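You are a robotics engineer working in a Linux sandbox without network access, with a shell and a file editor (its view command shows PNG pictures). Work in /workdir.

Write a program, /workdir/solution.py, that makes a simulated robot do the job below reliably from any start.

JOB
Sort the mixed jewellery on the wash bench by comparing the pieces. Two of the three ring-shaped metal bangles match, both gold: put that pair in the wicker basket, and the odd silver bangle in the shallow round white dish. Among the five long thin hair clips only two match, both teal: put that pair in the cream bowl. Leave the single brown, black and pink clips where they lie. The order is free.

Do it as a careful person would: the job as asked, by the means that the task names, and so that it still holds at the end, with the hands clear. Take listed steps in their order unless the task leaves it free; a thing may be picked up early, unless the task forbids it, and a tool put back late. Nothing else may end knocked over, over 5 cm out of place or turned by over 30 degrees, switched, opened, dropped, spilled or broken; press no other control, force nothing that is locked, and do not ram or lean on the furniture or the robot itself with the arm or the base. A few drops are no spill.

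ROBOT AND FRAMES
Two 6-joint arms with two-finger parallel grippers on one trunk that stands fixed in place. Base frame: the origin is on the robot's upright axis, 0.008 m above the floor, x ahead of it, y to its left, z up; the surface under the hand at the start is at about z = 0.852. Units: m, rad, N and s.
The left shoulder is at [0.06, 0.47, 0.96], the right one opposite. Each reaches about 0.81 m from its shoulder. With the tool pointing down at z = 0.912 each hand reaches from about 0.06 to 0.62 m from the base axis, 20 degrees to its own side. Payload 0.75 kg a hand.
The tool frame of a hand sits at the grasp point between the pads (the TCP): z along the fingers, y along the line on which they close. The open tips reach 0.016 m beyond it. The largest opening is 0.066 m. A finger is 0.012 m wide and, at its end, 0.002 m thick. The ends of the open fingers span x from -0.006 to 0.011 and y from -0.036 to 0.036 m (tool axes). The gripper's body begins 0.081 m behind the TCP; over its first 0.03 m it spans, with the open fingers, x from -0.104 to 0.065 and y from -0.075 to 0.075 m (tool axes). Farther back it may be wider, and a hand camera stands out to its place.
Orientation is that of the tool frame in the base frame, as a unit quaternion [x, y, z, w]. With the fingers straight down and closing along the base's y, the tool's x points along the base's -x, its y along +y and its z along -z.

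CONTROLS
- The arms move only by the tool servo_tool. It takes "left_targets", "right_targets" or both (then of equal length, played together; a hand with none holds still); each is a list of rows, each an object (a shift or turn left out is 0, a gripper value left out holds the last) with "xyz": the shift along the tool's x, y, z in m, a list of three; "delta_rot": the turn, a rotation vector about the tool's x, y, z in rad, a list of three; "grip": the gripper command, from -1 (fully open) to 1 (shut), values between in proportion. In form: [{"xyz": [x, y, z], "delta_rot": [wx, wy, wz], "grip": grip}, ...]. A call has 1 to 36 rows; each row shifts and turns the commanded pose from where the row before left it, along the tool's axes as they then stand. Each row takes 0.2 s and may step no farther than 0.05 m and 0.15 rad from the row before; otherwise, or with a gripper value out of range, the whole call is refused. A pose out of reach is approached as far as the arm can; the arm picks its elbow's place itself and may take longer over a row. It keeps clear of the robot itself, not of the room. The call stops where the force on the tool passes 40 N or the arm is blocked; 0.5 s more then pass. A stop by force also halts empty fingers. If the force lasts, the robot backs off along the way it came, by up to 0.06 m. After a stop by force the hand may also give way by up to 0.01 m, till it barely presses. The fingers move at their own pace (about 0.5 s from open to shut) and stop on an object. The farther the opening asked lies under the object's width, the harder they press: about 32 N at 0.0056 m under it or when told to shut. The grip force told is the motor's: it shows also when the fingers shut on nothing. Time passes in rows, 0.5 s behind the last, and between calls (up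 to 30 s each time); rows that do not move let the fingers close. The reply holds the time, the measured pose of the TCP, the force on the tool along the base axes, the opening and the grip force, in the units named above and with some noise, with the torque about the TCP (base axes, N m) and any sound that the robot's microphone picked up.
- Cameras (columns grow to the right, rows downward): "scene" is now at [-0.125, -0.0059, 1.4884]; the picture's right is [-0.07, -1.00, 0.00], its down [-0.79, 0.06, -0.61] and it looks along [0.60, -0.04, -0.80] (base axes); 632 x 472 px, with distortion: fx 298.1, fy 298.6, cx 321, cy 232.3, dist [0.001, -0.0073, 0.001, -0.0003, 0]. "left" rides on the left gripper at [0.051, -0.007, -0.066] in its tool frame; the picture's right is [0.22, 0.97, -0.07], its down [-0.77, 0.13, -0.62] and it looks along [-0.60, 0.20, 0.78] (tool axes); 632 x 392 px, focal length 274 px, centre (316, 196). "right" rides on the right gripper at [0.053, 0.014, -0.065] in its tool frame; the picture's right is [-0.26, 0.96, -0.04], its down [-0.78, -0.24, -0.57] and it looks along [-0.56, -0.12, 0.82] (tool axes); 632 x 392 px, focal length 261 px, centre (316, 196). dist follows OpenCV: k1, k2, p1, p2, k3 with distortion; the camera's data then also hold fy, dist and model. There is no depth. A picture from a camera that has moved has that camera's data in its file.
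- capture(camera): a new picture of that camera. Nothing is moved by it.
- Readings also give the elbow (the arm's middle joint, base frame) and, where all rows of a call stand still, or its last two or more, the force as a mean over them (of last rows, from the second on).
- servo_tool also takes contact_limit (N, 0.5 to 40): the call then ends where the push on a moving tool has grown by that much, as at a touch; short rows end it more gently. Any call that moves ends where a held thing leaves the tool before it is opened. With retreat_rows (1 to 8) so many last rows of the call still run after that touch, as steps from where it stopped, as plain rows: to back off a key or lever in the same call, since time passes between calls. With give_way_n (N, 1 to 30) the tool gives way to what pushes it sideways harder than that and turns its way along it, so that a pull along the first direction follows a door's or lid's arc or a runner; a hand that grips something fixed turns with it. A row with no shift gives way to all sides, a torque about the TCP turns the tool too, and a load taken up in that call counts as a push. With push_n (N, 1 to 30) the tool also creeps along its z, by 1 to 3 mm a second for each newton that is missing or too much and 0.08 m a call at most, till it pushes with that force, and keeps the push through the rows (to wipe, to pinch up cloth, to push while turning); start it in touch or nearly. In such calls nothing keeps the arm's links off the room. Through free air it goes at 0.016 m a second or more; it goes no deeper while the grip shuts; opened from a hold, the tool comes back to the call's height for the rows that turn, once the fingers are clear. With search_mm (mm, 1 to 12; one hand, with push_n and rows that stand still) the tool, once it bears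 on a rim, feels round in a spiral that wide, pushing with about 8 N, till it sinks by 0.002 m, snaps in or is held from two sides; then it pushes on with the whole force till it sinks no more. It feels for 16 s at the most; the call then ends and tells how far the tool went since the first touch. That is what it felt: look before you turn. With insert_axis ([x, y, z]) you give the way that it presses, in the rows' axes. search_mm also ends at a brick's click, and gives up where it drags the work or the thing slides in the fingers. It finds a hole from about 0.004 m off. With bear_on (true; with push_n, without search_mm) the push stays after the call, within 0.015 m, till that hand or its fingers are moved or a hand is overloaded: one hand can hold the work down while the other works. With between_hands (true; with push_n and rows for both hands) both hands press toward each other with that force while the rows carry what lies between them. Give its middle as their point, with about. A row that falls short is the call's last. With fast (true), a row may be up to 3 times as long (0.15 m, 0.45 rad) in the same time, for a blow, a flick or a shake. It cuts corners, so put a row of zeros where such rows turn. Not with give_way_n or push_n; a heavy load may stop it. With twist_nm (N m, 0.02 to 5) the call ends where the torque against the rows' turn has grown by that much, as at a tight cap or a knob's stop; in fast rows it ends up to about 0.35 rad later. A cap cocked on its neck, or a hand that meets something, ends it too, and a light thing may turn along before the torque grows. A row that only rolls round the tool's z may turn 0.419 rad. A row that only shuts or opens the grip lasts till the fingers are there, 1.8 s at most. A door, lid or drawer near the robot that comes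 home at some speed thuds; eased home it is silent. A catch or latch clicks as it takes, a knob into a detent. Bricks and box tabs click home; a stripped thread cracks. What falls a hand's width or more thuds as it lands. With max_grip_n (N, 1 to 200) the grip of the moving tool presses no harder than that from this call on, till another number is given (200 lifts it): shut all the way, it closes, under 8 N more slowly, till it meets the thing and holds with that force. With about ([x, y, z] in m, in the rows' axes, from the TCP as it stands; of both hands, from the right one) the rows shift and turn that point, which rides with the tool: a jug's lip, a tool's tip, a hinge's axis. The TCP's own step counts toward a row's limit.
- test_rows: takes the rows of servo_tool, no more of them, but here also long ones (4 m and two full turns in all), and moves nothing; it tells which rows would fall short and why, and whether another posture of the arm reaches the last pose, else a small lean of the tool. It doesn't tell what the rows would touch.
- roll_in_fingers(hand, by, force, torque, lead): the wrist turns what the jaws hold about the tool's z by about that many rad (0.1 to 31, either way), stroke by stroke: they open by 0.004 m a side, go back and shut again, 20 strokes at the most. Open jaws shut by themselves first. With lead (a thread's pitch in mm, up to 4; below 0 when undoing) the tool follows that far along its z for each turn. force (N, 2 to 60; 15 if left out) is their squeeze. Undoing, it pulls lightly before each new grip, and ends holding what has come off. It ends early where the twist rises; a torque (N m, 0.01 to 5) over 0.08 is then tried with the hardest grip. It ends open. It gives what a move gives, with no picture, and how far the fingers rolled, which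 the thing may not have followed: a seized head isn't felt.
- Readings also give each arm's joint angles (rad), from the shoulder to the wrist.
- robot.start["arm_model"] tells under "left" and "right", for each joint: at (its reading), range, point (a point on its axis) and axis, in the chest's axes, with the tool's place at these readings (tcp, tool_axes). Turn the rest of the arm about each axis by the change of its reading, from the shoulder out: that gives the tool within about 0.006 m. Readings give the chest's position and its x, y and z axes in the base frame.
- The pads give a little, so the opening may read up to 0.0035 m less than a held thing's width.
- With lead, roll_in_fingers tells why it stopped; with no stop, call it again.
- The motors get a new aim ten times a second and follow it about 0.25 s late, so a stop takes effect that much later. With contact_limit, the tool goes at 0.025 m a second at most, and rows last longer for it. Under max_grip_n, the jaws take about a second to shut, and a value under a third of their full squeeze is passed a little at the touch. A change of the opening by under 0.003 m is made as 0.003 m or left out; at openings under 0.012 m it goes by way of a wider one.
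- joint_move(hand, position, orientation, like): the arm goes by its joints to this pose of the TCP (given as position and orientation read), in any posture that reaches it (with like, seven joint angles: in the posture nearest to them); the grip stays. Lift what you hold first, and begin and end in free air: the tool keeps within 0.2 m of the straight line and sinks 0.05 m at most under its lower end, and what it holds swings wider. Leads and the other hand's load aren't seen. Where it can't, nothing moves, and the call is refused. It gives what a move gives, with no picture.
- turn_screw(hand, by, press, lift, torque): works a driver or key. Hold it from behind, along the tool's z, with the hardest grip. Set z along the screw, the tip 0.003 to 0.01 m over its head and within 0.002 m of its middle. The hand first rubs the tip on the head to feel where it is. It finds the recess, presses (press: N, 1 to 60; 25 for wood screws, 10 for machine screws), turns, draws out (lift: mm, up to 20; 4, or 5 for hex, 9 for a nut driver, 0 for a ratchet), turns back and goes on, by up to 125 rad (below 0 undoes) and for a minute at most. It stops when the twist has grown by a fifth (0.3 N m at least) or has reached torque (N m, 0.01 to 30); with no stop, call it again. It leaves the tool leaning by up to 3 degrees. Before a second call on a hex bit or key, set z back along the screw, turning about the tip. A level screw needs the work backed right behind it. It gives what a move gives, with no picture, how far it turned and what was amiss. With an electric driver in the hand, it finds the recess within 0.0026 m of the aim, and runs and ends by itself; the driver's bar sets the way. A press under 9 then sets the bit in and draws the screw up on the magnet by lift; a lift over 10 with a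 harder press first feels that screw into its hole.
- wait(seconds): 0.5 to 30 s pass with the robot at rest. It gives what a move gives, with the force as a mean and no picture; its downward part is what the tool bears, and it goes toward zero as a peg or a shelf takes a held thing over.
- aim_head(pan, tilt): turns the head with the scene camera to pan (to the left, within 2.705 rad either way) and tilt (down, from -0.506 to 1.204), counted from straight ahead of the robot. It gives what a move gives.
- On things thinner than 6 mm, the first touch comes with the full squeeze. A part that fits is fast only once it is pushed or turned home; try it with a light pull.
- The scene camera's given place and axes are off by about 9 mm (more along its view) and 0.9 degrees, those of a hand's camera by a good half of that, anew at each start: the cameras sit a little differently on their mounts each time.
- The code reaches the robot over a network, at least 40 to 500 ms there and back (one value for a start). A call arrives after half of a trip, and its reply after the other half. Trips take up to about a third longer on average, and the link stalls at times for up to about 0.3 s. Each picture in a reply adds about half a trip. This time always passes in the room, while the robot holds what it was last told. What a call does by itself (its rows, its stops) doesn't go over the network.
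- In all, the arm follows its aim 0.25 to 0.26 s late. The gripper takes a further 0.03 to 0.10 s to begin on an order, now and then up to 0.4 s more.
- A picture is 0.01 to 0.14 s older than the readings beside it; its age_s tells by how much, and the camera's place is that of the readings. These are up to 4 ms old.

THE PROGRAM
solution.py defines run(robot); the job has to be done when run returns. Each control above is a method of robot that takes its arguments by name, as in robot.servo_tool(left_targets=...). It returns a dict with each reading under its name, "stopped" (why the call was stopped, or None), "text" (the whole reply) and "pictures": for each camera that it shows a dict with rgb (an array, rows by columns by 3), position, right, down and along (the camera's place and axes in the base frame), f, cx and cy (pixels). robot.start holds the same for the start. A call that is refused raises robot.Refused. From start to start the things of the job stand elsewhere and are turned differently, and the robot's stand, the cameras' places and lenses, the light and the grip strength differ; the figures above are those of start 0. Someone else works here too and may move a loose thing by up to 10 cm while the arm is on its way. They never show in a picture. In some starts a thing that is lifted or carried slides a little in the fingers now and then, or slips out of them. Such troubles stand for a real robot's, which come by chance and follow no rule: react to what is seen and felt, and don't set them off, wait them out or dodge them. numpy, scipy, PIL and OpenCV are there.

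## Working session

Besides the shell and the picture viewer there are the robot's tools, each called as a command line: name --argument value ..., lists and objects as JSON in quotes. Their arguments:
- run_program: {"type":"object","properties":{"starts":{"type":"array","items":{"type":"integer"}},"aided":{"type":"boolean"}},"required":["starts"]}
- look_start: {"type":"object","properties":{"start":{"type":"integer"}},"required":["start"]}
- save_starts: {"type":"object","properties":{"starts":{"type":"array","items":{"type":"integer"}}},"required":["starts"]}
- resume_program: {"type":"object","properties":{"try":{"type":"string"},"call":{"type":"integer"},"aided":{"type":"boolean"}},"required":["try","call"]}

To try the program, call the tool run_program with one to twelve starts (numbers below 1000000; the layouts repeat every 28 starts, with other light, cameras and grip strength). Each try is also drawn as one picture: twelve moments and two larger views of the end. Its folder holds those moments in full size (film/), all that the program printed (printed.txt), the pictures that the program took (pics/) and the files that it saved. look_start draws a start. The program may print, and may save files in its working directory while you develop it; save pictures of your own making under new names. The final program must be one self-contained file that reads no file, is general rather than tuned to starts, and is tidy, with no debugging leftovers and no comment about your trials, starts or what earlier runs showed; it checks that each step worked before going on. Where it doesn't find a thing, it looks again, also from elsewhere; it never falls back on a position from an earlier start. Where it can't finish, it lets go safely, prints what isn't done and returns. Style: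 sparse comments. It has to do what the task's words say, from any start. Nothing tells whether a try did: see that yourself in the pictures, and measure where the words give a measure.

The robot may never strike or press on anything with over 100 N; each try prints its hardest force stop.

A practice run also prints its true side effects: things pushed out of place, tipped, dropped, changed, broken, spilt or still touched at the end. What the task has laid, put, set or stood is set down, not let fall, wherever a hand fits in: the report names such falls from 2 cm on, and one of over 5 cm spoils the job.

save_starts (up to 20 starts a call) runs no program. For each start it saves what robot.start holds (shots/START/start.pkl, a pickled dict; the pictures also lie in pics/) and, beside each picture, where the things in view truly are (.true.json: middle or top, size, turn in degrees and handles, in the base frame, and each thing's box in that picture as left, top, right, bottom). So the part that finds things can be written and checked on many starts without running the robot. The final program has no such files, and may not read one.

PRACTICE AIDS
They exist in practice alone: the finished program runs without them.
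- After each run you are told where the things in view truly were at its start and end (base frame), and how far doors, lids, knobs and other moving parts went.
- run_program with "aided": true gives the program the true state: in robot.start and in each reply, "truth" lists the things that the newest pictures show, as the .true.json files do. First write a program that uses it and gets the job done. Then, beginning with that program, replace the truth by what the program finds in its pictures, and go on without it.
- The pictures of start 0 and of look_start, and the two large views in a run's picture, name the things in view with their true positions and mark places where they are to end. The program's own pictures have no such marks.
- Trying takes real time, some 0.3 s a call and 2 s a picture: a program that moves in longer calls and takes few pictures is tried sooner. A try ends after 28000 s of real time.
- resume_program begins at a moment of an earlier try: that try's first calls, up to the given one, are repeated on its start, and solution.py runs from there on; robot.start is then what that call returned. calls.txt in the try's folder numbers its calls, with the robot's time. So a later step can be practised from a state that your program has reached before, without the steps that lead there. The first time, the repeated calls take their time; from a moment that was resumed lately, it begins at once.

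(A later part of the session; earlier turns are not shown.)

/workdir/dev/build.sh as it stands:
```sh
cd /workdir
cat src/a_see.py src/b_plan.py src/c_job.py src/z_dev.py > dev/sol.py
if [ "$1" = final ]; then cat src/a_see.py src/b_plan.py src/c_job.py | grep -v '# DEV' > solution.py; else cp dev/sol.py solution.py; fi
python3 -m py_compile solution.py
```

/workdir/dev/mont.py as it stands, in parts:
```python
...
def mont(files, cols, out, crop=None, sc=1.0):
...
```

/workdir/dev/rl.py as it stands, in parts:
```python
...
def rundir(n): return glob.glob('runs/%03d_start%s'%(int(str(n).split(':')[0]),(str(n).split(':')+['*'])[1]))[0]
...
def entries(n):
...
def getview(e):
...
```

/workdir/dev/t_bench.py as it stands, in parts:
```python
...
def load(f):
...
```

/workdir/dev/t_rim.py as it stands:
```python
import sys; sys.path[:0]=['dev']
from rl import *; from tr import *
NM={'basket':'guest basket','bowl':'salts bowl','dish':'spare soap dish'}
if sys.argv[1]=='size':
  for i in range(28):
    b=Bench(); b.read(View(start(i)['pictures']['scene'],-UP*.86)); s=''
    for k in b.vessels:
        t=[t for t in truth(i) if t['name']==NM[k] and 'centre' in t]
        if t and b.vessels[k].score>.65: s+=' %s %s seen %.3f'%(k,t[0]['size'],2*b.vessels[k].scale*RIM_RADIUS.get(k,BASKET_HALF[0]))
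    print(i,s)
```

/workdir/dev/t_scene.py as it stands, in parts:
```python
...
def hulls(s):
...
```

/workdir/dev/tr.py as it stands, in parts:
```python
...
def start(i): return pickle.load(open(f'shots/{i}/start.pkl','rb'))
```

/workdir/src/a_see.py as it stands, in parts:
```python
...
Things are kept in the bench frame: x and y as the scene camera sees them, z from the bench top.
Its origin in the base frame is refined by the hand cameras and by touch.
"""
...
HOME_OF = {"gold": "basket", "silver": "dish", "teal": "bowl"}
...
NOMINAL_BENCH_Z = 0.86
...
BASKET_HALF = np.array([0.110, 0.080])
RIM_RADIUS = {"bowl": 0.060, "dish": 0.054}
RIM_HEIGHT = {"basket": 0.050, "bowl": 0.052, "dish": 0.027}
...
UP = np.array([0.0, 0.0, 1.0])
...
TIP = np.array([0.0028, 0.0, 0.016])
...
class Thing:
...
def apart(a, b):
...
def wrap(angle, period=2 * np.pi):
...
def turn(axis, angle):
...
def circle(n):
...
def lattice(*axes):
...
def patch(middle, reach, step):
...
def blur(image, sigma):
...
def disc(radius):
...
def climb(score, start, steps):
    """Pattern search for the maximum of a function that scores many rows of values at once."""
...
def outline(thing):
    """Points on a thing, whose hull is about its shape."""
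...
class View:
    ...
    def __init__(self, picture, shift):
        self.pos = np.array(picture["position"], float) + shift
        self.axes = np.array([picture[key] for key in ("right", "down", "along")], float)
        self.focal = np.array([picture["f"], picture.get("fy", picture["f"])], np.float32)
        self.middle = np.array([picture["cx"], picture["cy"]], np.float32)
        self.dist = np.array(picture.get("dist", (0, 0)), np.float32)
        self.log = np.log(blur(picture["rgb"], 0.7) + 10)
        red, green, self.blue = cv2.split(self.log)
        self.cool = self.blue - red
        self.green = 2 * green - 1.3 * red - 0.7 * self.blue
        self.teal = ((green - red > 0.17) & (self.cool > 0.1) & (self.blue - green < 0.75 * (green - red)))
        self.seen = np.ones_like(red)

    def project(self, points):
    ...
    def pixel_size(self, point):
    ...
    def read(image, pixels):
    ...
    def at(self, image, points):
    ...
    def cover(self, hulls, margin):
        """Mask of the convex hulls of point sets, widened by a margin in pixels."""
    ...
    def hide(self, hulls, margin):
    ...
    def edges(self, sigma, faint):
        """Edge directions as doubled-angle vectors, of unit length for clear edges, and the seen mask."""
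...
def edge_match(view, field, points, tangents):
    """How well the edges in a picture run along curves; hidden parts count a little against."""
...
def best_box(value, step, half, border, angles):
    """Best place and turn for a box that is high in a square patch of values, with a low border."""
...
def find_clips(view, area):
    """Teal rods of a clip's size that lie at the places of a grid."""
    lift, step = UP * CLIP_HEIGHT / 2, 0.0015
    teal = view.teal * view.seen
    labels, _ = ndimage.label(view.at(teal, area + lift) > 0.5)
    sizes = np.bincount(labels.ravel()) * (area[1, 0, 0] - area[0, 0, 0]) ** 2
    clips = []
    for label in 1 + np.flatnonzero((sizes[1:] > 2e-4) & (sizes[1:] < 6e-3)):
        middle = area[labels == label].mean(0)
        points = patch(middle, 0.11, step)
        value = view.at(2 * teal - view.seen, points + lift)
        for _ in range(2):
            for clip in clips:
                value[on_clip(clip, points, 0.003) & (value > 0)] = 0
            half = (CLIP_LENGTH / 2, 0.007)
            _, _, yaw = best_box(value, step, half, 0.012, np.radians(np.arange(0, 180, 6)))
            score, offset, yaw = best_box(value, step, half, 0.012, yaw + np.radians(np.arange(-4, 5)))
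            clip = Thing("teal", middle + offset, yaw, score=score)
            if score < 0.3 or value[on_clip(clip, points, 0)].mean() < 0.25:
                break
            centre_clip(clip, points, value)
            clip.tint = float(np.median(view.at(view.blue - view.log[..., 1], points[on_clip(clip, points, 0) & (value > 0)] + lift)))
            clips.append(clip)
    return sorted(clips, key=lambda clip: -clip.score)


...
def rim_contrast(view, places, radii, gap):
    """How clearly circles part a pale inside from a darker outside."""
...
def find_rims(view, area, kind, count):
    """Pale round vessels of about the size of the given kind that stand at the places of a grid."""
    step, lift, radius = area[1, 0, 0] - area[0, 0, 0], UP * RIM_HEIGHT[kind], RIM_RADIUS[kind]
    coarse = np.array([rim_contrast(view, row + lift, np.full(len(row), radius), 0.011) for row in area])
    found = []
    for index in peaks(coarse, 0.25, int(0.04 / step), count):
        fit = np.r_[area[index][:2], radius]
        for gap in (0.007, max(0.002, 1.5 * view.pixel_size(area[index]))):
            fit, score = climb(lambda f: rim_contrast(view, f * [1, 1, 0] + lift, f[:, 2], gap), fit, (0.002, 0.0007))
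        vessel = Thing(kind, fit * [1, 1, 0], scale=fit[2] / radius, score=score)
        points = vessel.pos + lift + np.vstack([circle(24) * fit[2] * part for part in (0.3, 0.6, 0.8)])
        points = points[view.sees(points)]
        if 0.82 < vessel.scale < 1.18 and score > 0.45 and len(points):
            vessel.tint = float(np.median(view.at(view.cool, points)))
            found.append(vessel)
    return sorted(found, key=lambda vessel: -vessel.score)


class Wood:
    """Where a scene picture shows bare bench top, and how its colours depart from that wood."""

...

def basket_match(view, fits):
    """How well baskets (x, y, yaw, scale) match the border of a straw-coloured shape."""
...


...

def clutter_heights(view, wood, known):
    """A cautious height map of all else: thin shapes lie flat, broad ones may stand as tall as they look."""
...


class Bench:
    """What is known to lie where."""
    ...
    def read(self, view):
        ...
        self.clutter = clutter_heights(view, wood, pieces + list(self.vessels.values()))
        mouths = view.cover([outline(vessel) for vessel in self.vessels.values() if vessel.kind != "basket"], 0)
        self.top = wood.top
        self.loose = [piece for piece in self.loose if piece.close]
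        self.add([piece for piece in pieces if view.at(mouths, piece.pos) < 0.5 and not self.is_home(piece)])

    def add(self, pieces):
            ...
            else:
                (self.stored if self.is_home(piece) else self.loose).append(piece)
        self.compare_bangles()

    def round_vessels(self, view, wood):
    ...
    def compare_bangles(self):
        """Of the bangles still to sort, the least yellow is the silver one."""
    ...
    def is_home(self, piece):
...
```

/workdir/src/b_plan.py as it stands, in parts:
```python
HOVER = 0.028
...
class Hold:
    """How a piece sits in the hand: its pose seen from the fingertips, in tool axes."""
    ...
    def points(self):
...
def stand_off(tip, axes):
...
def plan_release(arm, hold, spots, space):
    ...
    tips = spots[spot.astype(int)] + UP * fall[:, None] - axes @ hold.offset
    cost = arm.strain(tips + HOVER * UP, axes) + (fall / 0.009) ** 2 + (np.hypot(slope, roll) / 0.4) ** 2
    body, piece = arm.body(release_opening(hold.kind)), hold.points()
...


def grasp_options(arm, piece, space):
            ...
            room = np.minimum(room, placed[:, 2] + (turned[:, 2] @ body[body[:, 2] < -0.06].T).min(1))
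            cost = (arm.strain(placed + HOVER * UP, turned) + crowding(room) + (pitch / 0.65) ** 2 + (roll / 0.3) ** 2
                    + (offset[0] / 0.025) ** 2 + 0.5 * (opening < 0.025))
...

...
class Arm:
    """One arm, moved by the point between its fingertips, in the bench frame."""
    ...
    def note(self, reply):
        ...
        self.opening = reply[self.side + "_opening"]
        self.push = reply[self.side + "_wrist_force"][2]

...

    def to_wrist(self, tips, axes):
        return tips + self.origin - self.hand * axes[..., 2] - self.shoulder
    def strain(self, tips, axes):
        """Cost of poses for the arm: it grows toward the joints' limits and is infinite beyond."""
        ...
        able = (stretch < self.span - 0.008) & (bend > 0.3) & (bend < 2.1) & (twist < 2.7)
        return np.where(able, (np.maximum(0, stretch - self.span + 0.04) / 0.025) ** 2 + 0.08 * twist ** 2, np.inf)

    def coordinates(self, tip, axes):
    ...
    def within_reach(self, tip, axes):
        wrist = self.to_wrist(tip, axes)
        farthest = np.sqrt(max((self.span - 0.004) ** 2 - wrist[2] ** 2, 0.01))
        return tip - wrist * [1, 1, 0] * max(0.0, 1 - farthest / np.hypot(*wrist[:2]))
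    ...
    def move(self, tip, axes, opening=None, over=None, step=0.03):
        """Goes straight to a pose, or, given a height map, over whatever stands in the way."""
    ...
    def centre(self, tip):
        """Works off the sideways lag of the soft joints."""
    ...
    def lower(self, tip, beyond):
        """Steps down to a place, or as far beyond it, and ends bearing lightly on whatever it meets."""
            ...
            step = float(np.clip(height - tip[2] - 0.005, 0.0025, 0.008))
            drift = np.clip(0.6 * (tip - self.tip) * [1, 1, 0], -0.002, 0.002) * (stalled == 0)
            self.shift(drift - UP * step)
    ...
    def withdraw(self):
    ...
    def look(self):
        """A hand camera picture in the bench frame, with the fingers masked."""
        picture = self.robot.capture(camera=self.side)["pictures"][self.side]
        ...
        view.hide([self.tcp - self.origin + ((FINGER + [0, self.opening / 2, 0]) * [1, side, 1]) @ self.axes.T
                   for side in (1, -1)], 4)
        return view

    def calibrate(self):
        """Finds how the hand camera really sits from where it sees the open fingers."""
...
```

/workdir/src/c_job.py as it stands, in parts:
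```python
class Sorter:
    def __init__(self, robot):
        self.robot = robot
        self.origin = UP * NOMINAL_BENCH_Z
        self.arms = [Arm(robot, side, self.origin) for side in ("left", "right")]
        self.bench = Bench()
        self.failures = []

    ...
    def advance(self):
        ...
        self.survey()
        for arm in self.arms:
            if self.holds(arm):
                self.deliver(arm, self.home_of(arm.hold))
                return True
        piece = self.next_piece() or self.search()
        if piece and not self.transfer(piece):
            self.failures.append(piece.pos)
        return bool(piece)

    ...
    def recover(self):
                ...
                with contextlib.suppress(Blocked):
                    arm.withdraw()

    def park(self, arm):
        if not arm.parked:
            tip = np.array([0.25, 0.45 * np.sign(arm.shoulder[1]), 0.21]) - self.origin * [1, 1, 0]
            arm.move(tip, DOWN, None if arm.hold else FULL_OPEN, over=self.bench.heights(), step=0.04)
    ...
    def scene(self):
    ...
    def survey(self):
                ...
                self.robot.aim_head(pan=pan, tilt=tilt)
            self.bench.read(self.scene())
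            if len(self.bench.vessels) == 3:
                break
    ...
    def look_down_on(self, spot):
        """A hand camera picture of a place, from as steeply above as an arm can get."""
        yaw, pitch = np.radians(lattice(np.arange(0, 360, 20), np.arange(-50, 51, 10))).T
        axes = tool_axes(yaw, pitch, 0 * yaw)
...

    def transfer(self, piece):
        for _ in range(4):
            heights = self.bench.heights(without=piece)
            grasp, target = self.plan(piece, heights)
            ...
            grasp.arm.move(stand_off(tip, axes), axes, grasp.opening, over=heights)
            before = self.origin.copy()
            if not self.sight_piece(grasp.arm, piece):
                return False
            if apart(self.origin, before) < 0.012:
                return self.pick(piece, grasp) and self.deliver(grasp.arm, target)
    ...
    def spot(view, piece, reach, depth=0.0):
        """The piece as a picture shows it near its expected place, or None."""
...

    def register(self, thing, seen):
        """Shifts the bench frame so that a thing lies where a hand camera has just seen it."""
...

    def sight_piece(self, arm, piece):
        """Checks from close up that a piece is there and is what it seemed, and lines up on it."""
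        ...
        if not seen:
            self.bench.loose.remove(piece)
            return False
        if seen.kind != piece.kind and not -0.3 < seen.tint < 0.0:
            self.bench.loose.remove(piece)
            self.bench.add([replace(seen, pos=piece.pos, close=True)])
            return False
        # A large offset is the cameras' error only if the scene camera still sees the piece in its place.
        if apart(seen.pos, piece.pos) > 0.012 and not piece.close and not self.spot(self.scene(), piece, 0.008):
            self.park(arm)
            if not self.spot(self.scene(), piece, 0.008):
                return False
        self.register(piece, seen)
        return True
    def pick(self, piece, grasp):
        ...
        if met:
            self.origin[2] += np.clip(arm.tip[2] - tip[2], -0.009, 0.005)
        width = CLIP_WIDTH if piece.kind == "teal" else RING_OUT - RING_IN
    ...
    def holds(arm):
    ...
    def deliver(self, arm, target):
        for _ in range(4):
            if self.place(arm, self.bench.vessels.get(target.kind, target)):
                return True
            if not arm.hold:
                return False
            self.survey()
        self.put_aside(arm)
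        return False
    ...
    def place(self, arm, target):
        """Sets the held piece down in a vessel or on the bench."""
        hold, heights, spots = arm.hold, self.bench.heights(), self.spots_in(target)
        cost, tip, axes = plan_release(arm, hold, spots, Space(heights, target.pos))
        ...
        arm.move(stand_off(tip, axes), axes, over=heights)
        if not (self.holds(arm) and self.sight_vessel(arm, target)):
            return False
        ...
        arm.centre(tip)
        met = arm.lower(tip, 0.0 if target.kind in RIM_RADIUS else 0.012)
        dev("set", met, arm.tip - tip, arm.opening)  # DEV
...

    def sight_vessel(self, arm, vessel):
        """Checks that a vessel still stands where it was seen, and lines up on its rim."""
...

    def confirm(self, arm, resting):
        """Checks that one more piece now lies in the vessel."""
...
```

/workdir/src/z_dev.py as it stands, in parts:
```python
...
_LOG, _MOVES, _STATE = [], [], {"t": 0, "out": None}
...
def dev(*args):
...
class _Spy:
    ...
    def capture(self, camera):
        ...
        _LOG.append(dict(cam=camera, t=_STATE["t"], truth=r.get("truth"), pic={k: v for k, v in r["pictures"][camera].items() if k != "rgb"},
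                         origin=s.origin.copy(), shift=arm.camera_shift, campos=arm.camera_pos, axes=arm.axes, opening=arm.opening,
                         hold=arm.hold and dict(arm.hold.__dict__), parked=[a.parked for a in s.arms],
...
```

View /workdir/dev/m0.png

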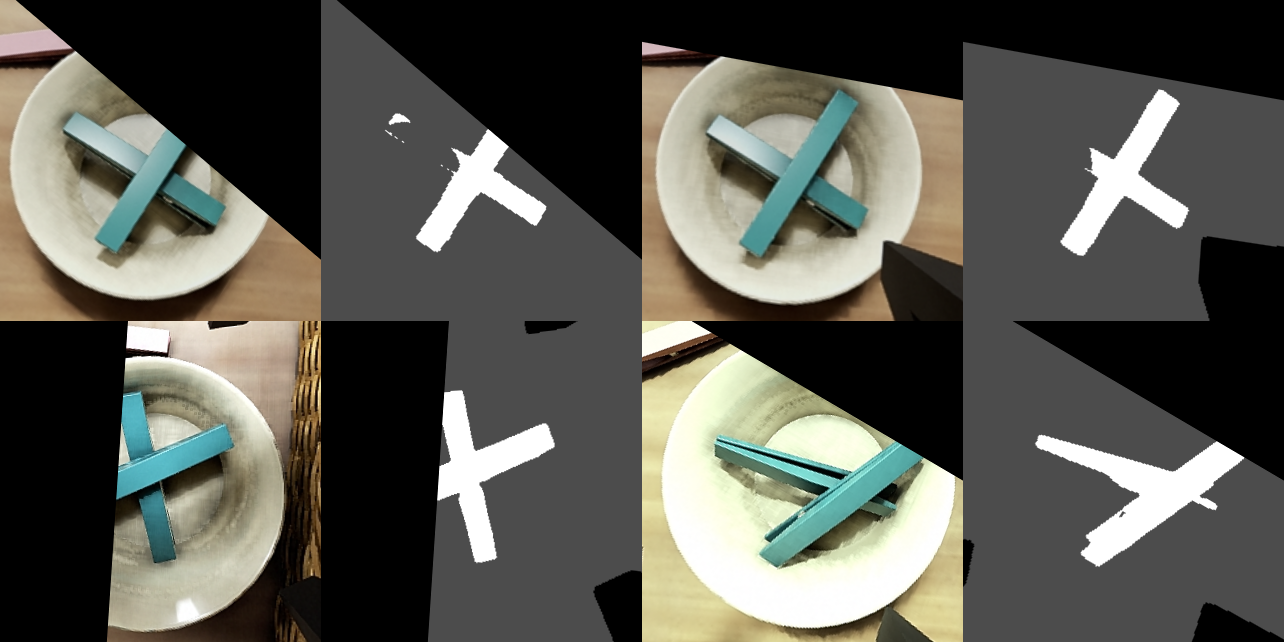

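```bash
cd /workdir && python3 - <<'E'
p='src/a_see.py'; s=open(p).read()
s=s.replace("""        self.seen = np.ones_like(red)
""","""        self.glare = (green - red > 0.04) & (self.cool > 0.05) & (green > 4.6) & ~self.teal
        self.seen = np.ones_like(red)
""")
s=s.replace("value = view.at(2 * teal - view.seen, points + lift)","value = view.at(2 * teal - view.seen * ~view.glare, points + lift)")
s=s.replace("scale=fit[2] / radius, score=score)","scale=(fit[2] - view.pixel_size(area[index])) / radius, score=score)")
s=s.replace("if 0.82 < vessel.scale < 1.18 and","if 0.82 < vessel.scale < 1.16 and")
s=s.replace('''class Wood:''','''def rim_shift(view, vessel):
    """How far from its expected place a close picture shows a vessel's rim, and how clearly."""
    out = circle(72)
    radius, top = RIM_RADIUS[vessel.kind] * vessel.scale, vessel.pos + UP * RIM_HEIGHT[vessel.kind] * vessel.scale

    def match(field, shifts, gap):
        edge = edge_match(view, field, top + shifts[:, None] + out * radius, np.cross(UP, out))
        pale = rim_contrast(view, top + shifts, np.full(len(shifts), radius), gap)
        return 0.6 * edge + 0.4 * pale - ((shifts / [0.06, 0.06, 0.04]) ** 2).sum(1)

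    coarse, fine = view.edges(0.0012 / view.pixel_size(top), 0.02), view.edges(1.5, 0.04)
    ticks = np.arange(-8, 9) * 0.002
    starts = lattice(ticks, ticks, ticks[4:13:2])
    return climb(lambda shifts: match(fine, shifts, 0.002), starts[match(coarse, starts, 0.003).argmax()], (0.001, 0.0005))


def is_changed(before, now, thing):
    """Whether two scene pictures clearly differ where a thing was, shadows aside."""
    shown = before.cover([outline(thing)], 3)
    both = shown & (cv2.erode(now.seen * before.seen, disc(2)) > 0)
    if both.sum() < 0.3 * shown.sum():
        return None
    old, new = ((view.log - blur(view.log, 2.5))[both].ravel() for view in (before, now))
    dev("ncc", thing.kind, np.corrcoef(old, new)[0, 1], both.sum() / shown.sum())  # DEV
    return np.corrcoef(old, new)[0, 1] < 0.45


class Wood:''')
a=s.index("def basket_match"); b=s.index("def clutter_heights")
s=s[:a]+'''def basket_match(view, wood, fits):
    """How well baskets (x, y, yaw, scale) match the border of a rough, straw-coloured shape."""
    ticks = np.linspace(-0.75, 0.75, 16)
    rim = np.vstack([lattice(ticks, [-1, 1], [0]), lattice([-1, 1], ticks, [0])])
    axes, place, scale = turn(2, -fits[:, 2]), fits[:, None, :3] * [1, 1, 0], fits[:, 3, None, None]
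    outward = np.trunc(rim) @ axes
    top = place + scale * ((rim * [*BASKET_HALF, 0]) @ axes + UP * RIM_HEIGHT["basket"])
    wall_shows = ((view.pos - top) * outward).sum(-1, keepdims=True) > 0.15 * view.pos[2]
    border = np.where(wall_shows, top * [1, 1, 0] - 0.004 * outward, top)
    cues = np.dstack([wood.green - 0.5 * wood.cool, np.minimum(wood.rough, 1.6), view.seen])
    inner, edge, outer, beyond = (view.at(cues, border + outward * by) for by in (-0.003, 0.002, 0.006, 0.016))
    seen = inner[..., 2] * beyond[..., 2] > 0.98
    match = 0.6 * np.tanh((inner - outer)[..., 0] / 0.15) + 0.4 * np.tanh((edge - beyond)[..., 1] / 0.8)
    return (match * seen).mean(1) / np.maximum(seen.mean(1), 0.25) - 3 * (fits[:, 3] - 1) ** 2


def find_basket(view, wood):
    """The basket in a scene picture: a rough, warm-coloured box on the smooth wood."""
    wicker = np.clip(np.minimum((wood.rough - 0.9) / 0.3, (0.08 - blur(wood.cool, 1.5)) / 0.06), -1, 1)
    middle = np.array([0.42, 0.0, RIM_HEIGHT["basket"] / 2])
    value = view.at(wicker * view.seen, patch(middle, 0.55, 0.005))
    unit, ticks = np.array([1, 1, 10, 8]), np.arange(-4, 5) * 0.007
    baskets = []
    for angles in np.radians(np.arange(-45, 135, 5)).reshape(2, -1):
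        filled, offset, yaw = best_box(value, 0.005, BASKET_HALF + [0.028, 0.012], 0.025, angles)
        starts = np.r_[(middle + offset)[:2], yaw, 1] + lattice(ticks, ticks, ticks[1:-1], ticks[3:6]) * unit
        fit, score = climb(lambda fits: basket_match(view, wood, fits),
                           starts[basket_match(view, wood, starts).argmax()], (0.003 * unit, 0.001 * unit))
        if filled > 0.35:
            baskets.append(Thing("basket", fit[:3] * [1, 1, 0], fit[2], fit[3], score))
    return max(baskets, key=lambda basket: basket.score, default=None)


'''+s[b:]
open(p,'w').write(s)
E
sh dev/build.sh; python3 dev/t_cal.py 7:0 8:1 8:2 8:3 8:6 $(seq 0 27) | sed 's/| bowl.*| basket/| basket/'
cat >> dev/t_rim.py <<'E'
if sys.argv[1]!='size':
  from t_cal import jac
  ims=[]
  for n in sys.argv[1:]:
    L=entries(n); e=[e for e in L if e['cam']=='scene'][0]; sv=getview(e)[0]; b=Bench(); b.read(sv)
    for k,e in enumerate(L):
        if e['cam']=='scene' or not e['hold'] or e['hold']['kind']=='gold': continue
        kind=HOME_OF[e['hold']['kind']]; t=[t for t in e['truth'] if t['name']==NM[kind]]
        if not t: continue
        v,pic=getview(e); tp=np.r_[t[0].get('top',t[0].get('centre'))[:2]-e['origin'][:2],0]
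        tip=v.tcp+e['axes']@TIP
        if apart(tp,tip)>.1: continue
        h=Hold(**e['hold']); pred=tip+e['axes']@h.offset
        o=min([o for o in e['truth'] if o['name'] in('bangle','hair clip')],key=lambda o:np.linalg.norm(o['centre']-e['origin']-pred))
        need=(pred-(o['centre']-e['origin']))[:2]
        v.hide([tip+h.points()@e['axes'].T],8)
        ves=replace(b.vessels[kind],pos=tp+[.004,-.004,0]); sh,sc=rim_shift(v,ves)
        print(n,k,kind,'z%.2f'%tip[2],'need',np.round(need*1000),'got',np.round((sh+[.004,-.004,0])*1000),'s%.2f'%sc)
        im=np.ascontiguousarray(pic['rgb'][...,::-1]); im[v.seen==0]//=2
        for q in v.project(ves.pos+sh+ves.scale*(circle(60)*RIM_RADIUS[kind]+UP*RIM_HEIGHT[kind])): cv2.circle(im,(int(q[0]),int(q[1])),3,(0,0,255),-1)
        cv2.putText(im,'%s %d'%(n,k),(4,380),0,1,(0,0,255),2); ims.append(im)
  mont(ims[::(len(ims)+24)//25],5,'dev/m0.png',sc=.5)
E
python3 dev/t_rim.py 7:0 8:1 8:2 8:3 8:6
```

```text
7:0 n5 res 1.4 | basket [-5  0] s0.57 k0.95 y-2
8:1 n5 res 2.0 | basket [ 1 -5] s0.61 k1.07 y0
8:2 n5 res 1.7 | basket [ 0 -3] s0.59 k1.02 y1
8:3 n5 res 1.6 | basket [ 1 -5] s0.60 k1.06 y1
8:6 n5 res 2.2 | basket [ 1 -1] s0.55 k0.96 y2
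0 n5 res 0.8 | basket [-2  1] s0.63 k0.98 y-1
1 n4 res 1.5 | basket [ 1 -5] s0.62 k1.08 y0
2 n3 res 1.9 | basket [0 0] s0.59 k1.04 y4
3 n4 res 1.5 | basket [ 1 -4] s0.57 k1.06 y2
4 n5 res 2.3 | basket [-1 -6] s0.65 k1.03 y-1
5 n5 res 2.6 | basket [-3  3] s0.62 k1.06 y0
6 n4 res 1.8 | basket [0 0] s0.53 k0.97 y3
7 n5 res 33.5 | basket [-5 -2] s0.76 k1.00 y0
8 n3 res 0.8 | basket [-1 -5] s0.66 k1.08 y1
9 n4 res 2.0 | basket [ 30 -17] s0.49 k0.98 y-1
10 n2 res 0.2 | basket [-2  1] s0.56 k1.00 y1
11 n4 res 1.6 | basket [-1 -2] s0.52 k1.02 y0
12 n5 res 1.7 | basket [ 3 -4] s0.54 k1.06 y1
13 n3 res 1.0 | basket [-4 -3] s0.61 k1.10 y0
14 n5 res 2.0 | basket [0 2] s0.66 k0.94 y0
15 n3 res 0.9 | basket [-5 -5] s0.61 k1.04 y0
16 n4 res 2.2 | basket [-8 -2] s0.82 k1.05 y0
17 n4 res 2.7 | basket [-8 -6] s0.57 k1.04 y3
18 n5 res 3.6 | basket [-12  -4] s0.55 k1.13 y0
19 n4 res 1.3 | basket [-4 -4] s0.56 k1.01 y2
20 n2 res 0.7 | basket [-2  2] s0.64 k0.98 y1
21 n4 res 1.5 | basket [0 0] s0.60 k0.95 y1
22 n4 res 0.6 | basket [0 0] s0.56 k1.04 y2
23 n6 res 4.3 | basket [22 -5] s0.51 k0.99 y-1
24 n4 res 1.3 | basket [ 1 -1] s0.39 k1.08 y2
25 n3 res 2.5 | basket [-7 -1] s0.75 k0.98 y0
26 n4 res 1.8 | basket [ 3 -4] s0.59 k0.98 y-1
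27 n5 res 2.7 | basket [-2 -1] s0.56 k1.02 y-2Traceback (most recent call last):
  File "/workdir/dev/t_rim.py", line 27, in <module>
    ves=replace(b.vessels[kind],pos=tp+[.004,-.004,0]); sh,sc=rim_shift(v,ves)
                ~~~~~~~~~^^^^^^
KeyError: 'bowl'
```

View /workdir/dev/m0.png

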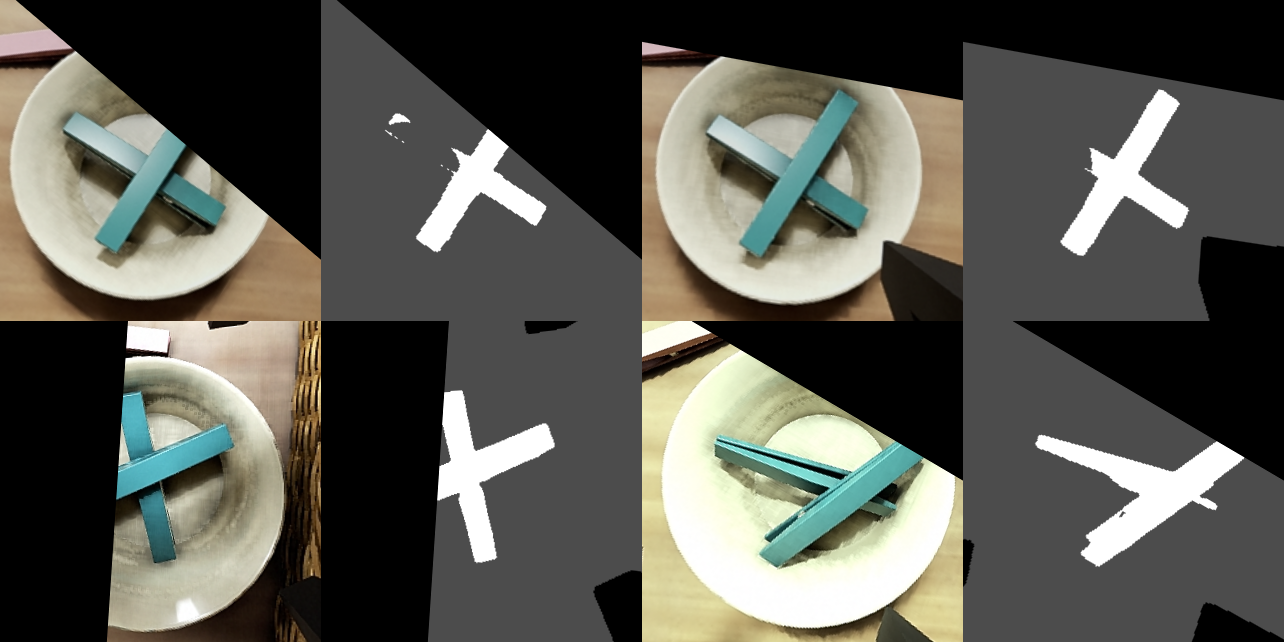

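```bash
cd /workdir && sed -i 's/if 0.82 < vessel.scale < 1.16 and/if 0.74 < vessel.scale < 1.16 and/' src/a_see.py && sh dev/build.sh && python3 dev/t_rim.py 7:0 8:1 8:2 8:3 8:6
```

```text
7:0 22 bowl z0.12 need [-2.  4.] got [-3.  9.  7.] s0.54
7:0 23 bowl z0.05 need [-2.  5.] got [-4.  6.  3.] s0.42
7:0 30 bowl z0.12 need [7. 4.] got [0. 9. 8.] s0.70
7:0 31 bowl z0.06 need [6. 4.] got [0. 8. 5.] s0.56
7:0 58 dish z0.08 need [-0.  9.] got [-5.  1. -4.] s0.74
7:0 59 dish z0.05 need [-0.  9.] got [-6.  2. -5.] s0.55
8:1 27 bowl z0.12 need [11. -2.] got [ 5. -7. -4.] s0.67
8:1 28 bowl z0.06 need [11. -3.] got [ 5. -6. -4.] s0.45
8:1 34 bowl z0.12 need [ 3. -1.] got [ 5. -3. -5.] s0.68
8:1 35 bowl z0.05 need [ 3. -1.] got [ 0. -5. -2.] s0.34
8:1 37 bowl z0.12 need [ 3. -0.] got [ 3. -4. -4.] s0.63
8:1 38 bowl z0.05 need [ 3. -2.] got [ 4. -2. -6.] s0.44
8:1 46 dish z0.10 need [ 5. -2.] got [10. -3. -8.] s0.68
8:1 47 dish z0.06 need [ 5. -3.] got [ 2. -6.  0.] s0.46
8:1 49 dish z0.11 need [ 3. -1.] got [ 7. -1. -6.] s0.73
8:1 51 dish z0.11 need [ 1. -5.] got [ 7. -1. -5.] s0.72
8:1 53 dish z0.11 need [ 0. -9.] got [ 6. -0. -6.] s0.62
8:1 64 dish z0.09 need [ 4. -1.] got [ 5.  1. -4.] s0.74
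8:1 66 dish z0.11 need [2. 0.] got [ 7. -2. -4.] s0.70
8:1 68 dish z0.11 need [ 2. -0.] got [ 7. -2. -3.] s0.70
8:1 70 dish z0.09 need [ 3. -1.] got [ 6.  1. -4.] s0.74
8:1 84 dish z0.10 need [ 4. -0.] got [11. -5. -6.] s0.68
8:1 85 dish z0.06 need [4. 0.] got [14. -5. -4.] s0.38
8:1 87 dish z0.09 need [2. 2.] got [ 4.  2. -4.] s0.79
8:1 88 dish z0.05 need [4. 1.] got [ 2. -8. -1.] s0.44
8:1 90 dish z0.10 need [ 2. -2.] got [ 6.  1. -4.] s0.83
8:1 91 dish z0.06 need [ 2. -3.] got [ 9.  1. -3.] s0.49
8:1 93 dish z0.10 need [ 1. -3.] got [ 6.  2. -4.] s0.59
8:1 94 dish z0.06 need [ 2. -3.] got [11.  0. -3.] s0.41
8:2 27 bowl z0.12 need [5. 5.] got [ 8. -3. -2.] s0.76
8:2 28 bowl z0.06 need [6. 6.] got [ 5. -2. -4.] s0.54
8:2 35 bowl z0.13 need [ 4. -1.] got [ 6. -8. -4.] s0.78
8:2 36 bowl z0.07 need [ 3. -1.] got [ 5. -5. -4.] s0.52
8:2 43 dish z0.10 need [-1.  6.] got [0. 4. 2.] s0.83
8:2 44 dish z0.05 need [-2.  5.] got [-1.  3.  4.] s0.41
8:3 28 bowl z0.12 need [2. 1.] got [-3. -2. -2.] s0.79
8:3 29 bowl z0.04 need [0. 1.] got [  5.  -7. -12.] s0.41
8:3 31 bowl z0.12 need [1. 0.] got [-3. -2. -1.] s0.77
8:3 33 bowl z0.12 need [ 1. -0.] got [-3. -2. -1.] s0.78
8:3 35 bowl z0.12 need [ 1. -0.] got [-3. -2. -1.] s0.79
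8:3 41 bowl z0.12 need [3. 0.] got [-3. -2. -2.] s0.79
8:3 42 bowl z0.04 need [1. 1.] got [-3. -4. -2.] s0.39
8:3 44 bowl z0.12 need [2. 1.] got [-4. -2. -2.] s0.79
8:3 45 bowl z0.04 need [1. 0.] got [-1. -4. -5.] s0.36
8:3 47 bowl z0.12 need [ 3. -1.] got [-5. -2. -0.] s0.77
8:3 48 bowl z0.04 need [ 3. -1.] got [-3. -3. -2.] s0.52
8:3 50 bowl z0.12 need [ 3. -1.] got [-5. -2. -1.] s0.76
8:3 51 bowl z0.04 need [ 2. -2.] got [-3. -4. -2.] s0.52
8:3 58 bowl z0.12 need [ 3. -7.] got [-4. -2. -1.] s0.62
8:3 59 bowl z0.06 need [ 4. -7.] got [-2. -2. -2.] s0.55
8:3 61 bowl z0.12 need [ 3. -8.] got [-4. -2. -0.] s0.66
8:3 62 bowl z0.07 need [ 3. -7.] got [-3. -2. -0.] s0.55
8:3 64 bowl z0.12 need [ 3. -8.] got [-3. -2. -1.] s0.63
8:3 65 bowl z0.07 need [ 3. -8.] got [-3. -2. -2.] s0.59
8:3 72 dish z0.08 need [ -1. -10.] got [ 7. -5.  1.] s0.54
8:3 73 dish z0.05 need [-1. -9.] got [ 7. -8. -0.] s0.30
8:3 75 dish z0.10 need [-0. -9.] got [ 9. -7.  1.] s0.37
8:3 76 dish z0.05 need [-0. -9.] got [ 8. -8. -1.] s0.31
8:6 26 bowl z0.13 need [2. 2.] got [-2. -4.  2.] s0.87
8:6 27 bowl z0.07 need [2. 2.] got [-1. -2.  0.] s0.80
8:6 33 bowl z0.13 need [-3.  2.] got [-3. -0.  2.] s0.83
8:6 34 bowl z0.07 need [-3.  2.] got [-1.  1.  2.] s0.78
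8:6 40 dish z0.08 need [3. 4.] got [-3. -2. -1.] s0.90
8:6 41 dish z0.05 need [2. 3.] got [-1. -2. -2.] s0.70
```

View /workdir/dev/m0.png

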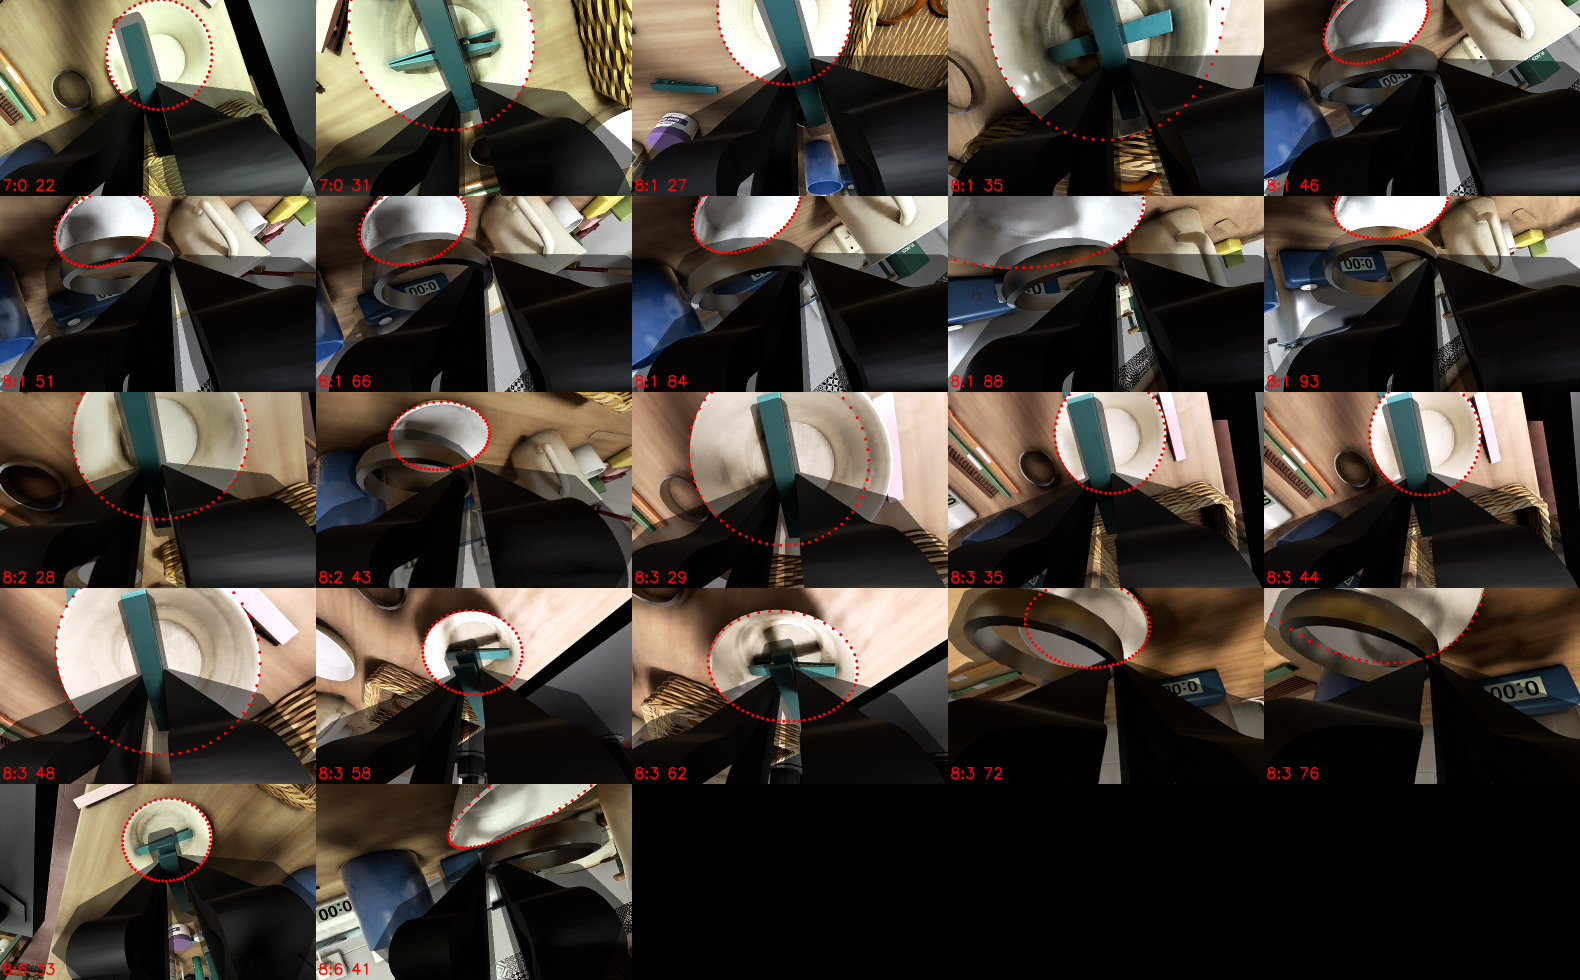

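```bash
cd /workdir && python3 - <<'E'
def sub(s,a,b,n=1):
    assert s.count(a)>=1, a
    return s.replace(a,b)
p='src/a_see.py'; s=open(p).read()
s=sub(s,"""Its origin in the base frame is refined by the hand cameras and by touch.""","""Where that frame lies for the arms is learned from the hand cameras and by touch.""")
s=sub(s,"""        mouths = view.cover([outline(vessel) for vessel in self.vessels.values() if vessel.kind != "basket"], 0)
""","""        covered = view.cover([outline(vessel) for vessel in self.vessels.values()], 0)
""")
s=sub(s,"if view.at(mouths, piece.pos) < 0.5 and not self.is_home(piece)])","if view.at(covered, piece.pos + UP * 0.01) < 0.5])")
s=sub(s,"""                (self.stored if self.is_home(piece) else self.loose).append(piece)
        self.compare_bangles()
""","""                self.loose.append(piece)
        self.compare_bangles()
        self.stored += filter(self.is_home, self.loose)
        self.loose = [piece for piece in self.loose if piece not in self.stored]
""")
s+='''

class Frame:
    """The bench frame's origin as the arms read it, which varies a little from place to place."""

    def __init__(self, camera):
        self.camera = camera - UP * NOMINAL_BENCH_Z
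        self.origin = UP * NOMINAL_BENCH_Z
        self.expected = self.origin.copy()
        self.fixes = []

    def sensitivity(self, place):
        """How a place seems to shift with typical errors of the scene camera's position and angles."""
        ray = place - self.camera
        errors = np.hstack([np.diag([0.010, 0.010, 0.016]), 0.014 * np.cross(np.eye(3), ray).T])
        return ((np.eye(3) - np.outer(ray, UP) / ray[2]) @ errors)[:2]

    def fix(self, place):
        self.fixes.append((self.sensitivity(place), self.origin.copy()))

    def centre_on(self, place):
        if self.fixes:
            rows, origins = (np.vstack(column) for column in zip(*self.fixes))
            errors = np.linalg.solve(rows.T @ rows + 0.004 ** 2 * np.eye(6), rows.T @ origins[:, :2].ravel())
            self.expected = np.r_[self.sensitivity(place) @ errors, np.median(origins[:, 2])]
        self.origin[:] = self.expected

    def line_up(self, piece, seen):
        """Brings a piece to where a hand camera sees it: the frame shifts as far as is plausible, the piece the rest."""
        offset = self.origin + seen.pos - piece.pos - self.expected
        limit = (0.004 if piece.close else 0.012) if self.fixes else 0.055
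        self.origin[:] = self.expected + np.clip(offset, -limit, limit)
        piece.pos = piece.pos + offset - np.clip(offset, -limit, limit)
        piece.yaw += wrap(seen.yaw - piece.yaw, np.pi)
        dev("line_up", offset, self.origin)  # DEV
'''
open(p,'w').write(s)

p='src/b_plan.py'; s=open(p).read()
s=sub(s,"arm.strain(tips + HOVER * UP, axes) + (fall","arm.approach_strain(tips, axes) + (fall")
s=sub(s,"arm.strain(placed + HOVER * UP, turned)","arm.approach_strain(placed, turned)")
s=sub(s,"(np.maximum(0, stretch - self.span + 0.04) / 0.025) ** 2 + 0.08 * twist ** 2, np.inf)\n","""(np.maximum(0, stretch - self.span + 0.06) / 0.03) ** 2 + 0.08 * twist ** 2, np.inf)

    def approach_strain(self, tips, axes):
        return np.maximum(self.strain(tips + HOVER * UP, axes), self.strain(stand_off(tips, axes), axes))
""")
s=sub(s,"(self.span - 0.004) ** 2","(self.span - 0.006) ** 2")
s=sub(s,"* (stalled == 0)","* (stalled == 0 and apart(tip, self.tip) > 0.0015)")
s=sub(s,"""        self.push = reply""","""        self.elbow = np.array(reply[self.side + "_elbow"])
        self.push = reply""")
s=sub(s,'''    def to_wrist(self''','''    def hulls(self):
        """Point sets whose hulls hold the fingers, the hand, the forearm and what is held."""
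        body = self.body(self.opening)
        parts = [body[body[:, 2] > -0.071], body[body[:, 2] < -0.069]] + ([self.hold.points()] if self.hold else [])
        joints = np.array([self.tip - self.hand * self.axes[:, 2], self.elbow - self.origin])
        return [self.tip + part @ self.axes.T for part in parts] + [np.vstack(joints[:, None] + lattice(*[[-0.03, 0.03]] * 3))]

    def to_wrist(self''')
s=sub(s,"""                   for side in (1, -1)], 4)
""","""                   for side in (1, -1)], 4)
        if self.hold:
            view.hide([self.tip + self.hold.points() @ self.axes.T], 8)
""")
s=sub(s,"with the fingers masked.","with the fingers and what they hold masked.")
open(p,'w').write(s)

p='src/c_job.py'; s=open(p).read()
s=sub(s,"""        self.origin = UP * NOMINAL_BENCH_Z
        self.arms = [Arm(robot, side, self.origin) for side in ("left", "right")]
        self.bench = Bench()
""","""        self.frame = Frame(np.array(robot.start["pictures"]["scene"]["position"]))
        self.arms = [Arm(robot, side, self.frame.origin) for side in ("left", "right")]
        self.bench = Bench()
        self.surveyed = None
""")
s=sub(s,"0.21]) - self.origin * [1, 1, 0]","0.21]) - arm.origin * [1, 1, 0]")
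s=sub(s,"""        for arm in self.arms:
            if not arm.parked:
                body = arm.body(arm.opening)
                parts = [body[body[:, 2] > -0.071], body[body[:, 2] < -0.069]] + ([arm.hold.points()] if arm.hold else [])
                view.hide([arm.tip + part @ arm.axes.T for part in parts], 3)
        return view
""","""        view.hide([hull for arm in self.arms if not arm.parked for hull in arm.hulls()], 4)
        return view

    def has_moved(self, thing):
        \"\"\"Whether a thing has left its place since the last survey; None if an arm hides it.\"\"\"
        return is_changed(self.surveyed, self.scene(), thing)
""")
s=sub(s,"            self.bench.read(self.scene())\n","            self.surveyed = self.scene()\n            self.bench.read(self.surveyed)\n")
s=sub(s,"""        if piece and not self.transfer(piece):
            self.failures.append(piece.pos)
""","""        if piece:
            self.failures.append(piece.pos)
            if self.transfer(piece):
                self.failures.pop()
""")
s=sub(s,"""        yaw, pitch = np.radians(lattice(np.arange(0, 360, 20)""","""        self.frame.centre_on(spot)
        yaw, pitch = np.radians(lattice(np.arange(0, 360, 20)""")
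s=sub(s,"""    def transfer(self, piece):
""","""    def transfer(self, piece):
        self.frame.centre_on(piece.pos)
""")
s=sub(s,"            before = self.origin.copy()\n","            expected = self.frame.origin + outline(piece)\n")
s=sub(s,"if apart(self.origin, before) < 0.012:","if apart(self.frame.origin + outline(piece), expected).max() < 0.015:")
a=s.index("    def register("); b=s.index("    def sight_piece"); s=s[:a]+s[b:]
s=sub(s,"if seen.kind != piece.kind and not -0.3 < seen.tint < 0.0:","if seen.kind != piece.kind and not piece.close and not -0.3 < seen.tint < 0.0:")
s=sub(s,"""        if apart(seen.pos, piece.pos) > 0.012 and not piece.close and not self.spot(self.scene(), piece, 0.008):
            self.park(arm)
            if not self.spot(self.scene(), piece, 0.008):
                return False
""","""        if apart(seen.pos, piece.pos) > 0.015 and not piece.close and self.has_moved(piece) is not False:
            self.park(arm)
            if self.has_moved(piece):
                return False
""")
s=s.replace("self.register(piece, seen)","self.frame.line_up(piece, seen)")
s=sub(s,"self.origin[2] += np.clip","self.frame.origin[2] += np.clip")
s=sub(s,"""            self.bench.loose.remove(piece)
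        else:
""","""            self.bench.loose.remove(piece)
            if not piece.close:
                self.frame.fix(piece.pos)
        else:
""")
s=sub(s,"        arm.withdraw()\n        arm.look()  # DEV\n","        arm.withdraw()\n")
s=sub(s,"""        hold, heights, spots = arm.hold""","""        self.frame.centre_on(target.pos)
        hold, heights, spots = arm.hold""")
a=s.index("        if not (self.holds(arm) and self.sight_vessel"); b=s.index("        met = arm.lower(tip, 0.0 if")
s=s[:a]+'''        if not self.holds(arm) or self.is_gone(target):
            return False
        if target.kind in RIM_RADIUS:
            shift, score = rim_shift(arm.look(), target)
            dev("rim", shift, score)  # DEV
            self.frame.origin += 0.5 * shift * (score > 0.5)
        arm.move(tip + HOVER * UP, axes, step=0.02)
        arm.centre(tip)
        if not self.holds(arm) or self.is_gone(target):
            arm.withdraw()
            return False
'''+s[b:]
a=s.index("    def sight_vessel"); b=s.index("    def confirm")
s=s[:a]+'''    def is_gone(self, target):
        return target.kind != "bench" and not target.close and self.has_moved(target)

'''+s[b:]
s=sub(s,"""            if self.place(arm, self.bench.vessels.get(target.kind, target)):
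                return True
            if not arm.hold:
                return False
            self.survey()
""","""            if self.place(arm, target):
                return True
            if not arm.hold:
                return False
            self.survey()
            again = self.bench.vessels.get(target.kind, target)
            target = replace(again, close=apart(again.pos, target.pos) < 0.004)
""")
open(p,'w').write(s)
p='src/a_see.py'; s=open(p).read()
s=sub(s,"return np.corrcoef(old, new)[0, 1] < 0.45","return bool(np.corrcoef(old, new)[0, 1] < 0.45)")
open(p,'w').write(s)
p='src/z_dev.py'; s=open(p).read()
s=s.replace("s.origin","s.frame.origin")
open(p,'w').write(s)
E
sh dev/build.sh; grep -n 'self.origin' src/c_job.py; python3 -m pyflakes solution.py 2>&1 | head; cat > dev/t_ncc.py <<'E'
import sys; sys.path[:0]=['dev']
from rl import *; from tr import *
sol._STATE['echo']=True
class R: pass
r=R(); r.start=start(0)
for n in sys.argv[1:]:
    M=pickle.load(open(rundir(n)+'/moves.pkl','rb'))
    for k,e in enumerate(entries(n)[:45]):
        if e['cam']!='scene': continue
        v=getview(e)[0]
        if all(e['parked']): ref=v; continue
        t,h,p,q,op,hold,_=[m for m in M if m[0]<=e['t']][-1]
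        if not hold: continue
        a=Arm(r,h,e['origin']); a.tcp=np.array(p); a.axes=Rotation.from_quat(q).as_matrix(); a.opening=op; a.elbow=a.shoulder+[.08,0,.29]
        v.hide(a.hulls(),4); is_changed(ref,v,Thing(**e['vessels']['basket']))
E
python3 dev/t_ncc.py 8:1 8:2 8:3 8:6 | cut -c8- | tr '\n' ';'
```

```text
python3.13: No module named pyflakes
ncc basket 0.9646 0.8148;ncc basket 0.9729 0.6179;ncc basket 0.9105 0.7461;ncc basket 0.7971 0.5579;ncc basket 0.84 0.7392;ncc basket 0.7802 0.533;ncc basket 0.8722 0.8714;ncc basket 0.8 0.713;ncc basket 0.9674 0.8428;ncc basket 0.9726 0.6604;ncc basket 0.7786 0.6592;ncc basket 0.7208 0.4669;ncc basket 0.9777 0.813;ncc basket 0.9847 0.6175;ncc basket 0.8741 0.7014;ncc basket 0.7746 0.5027;
```

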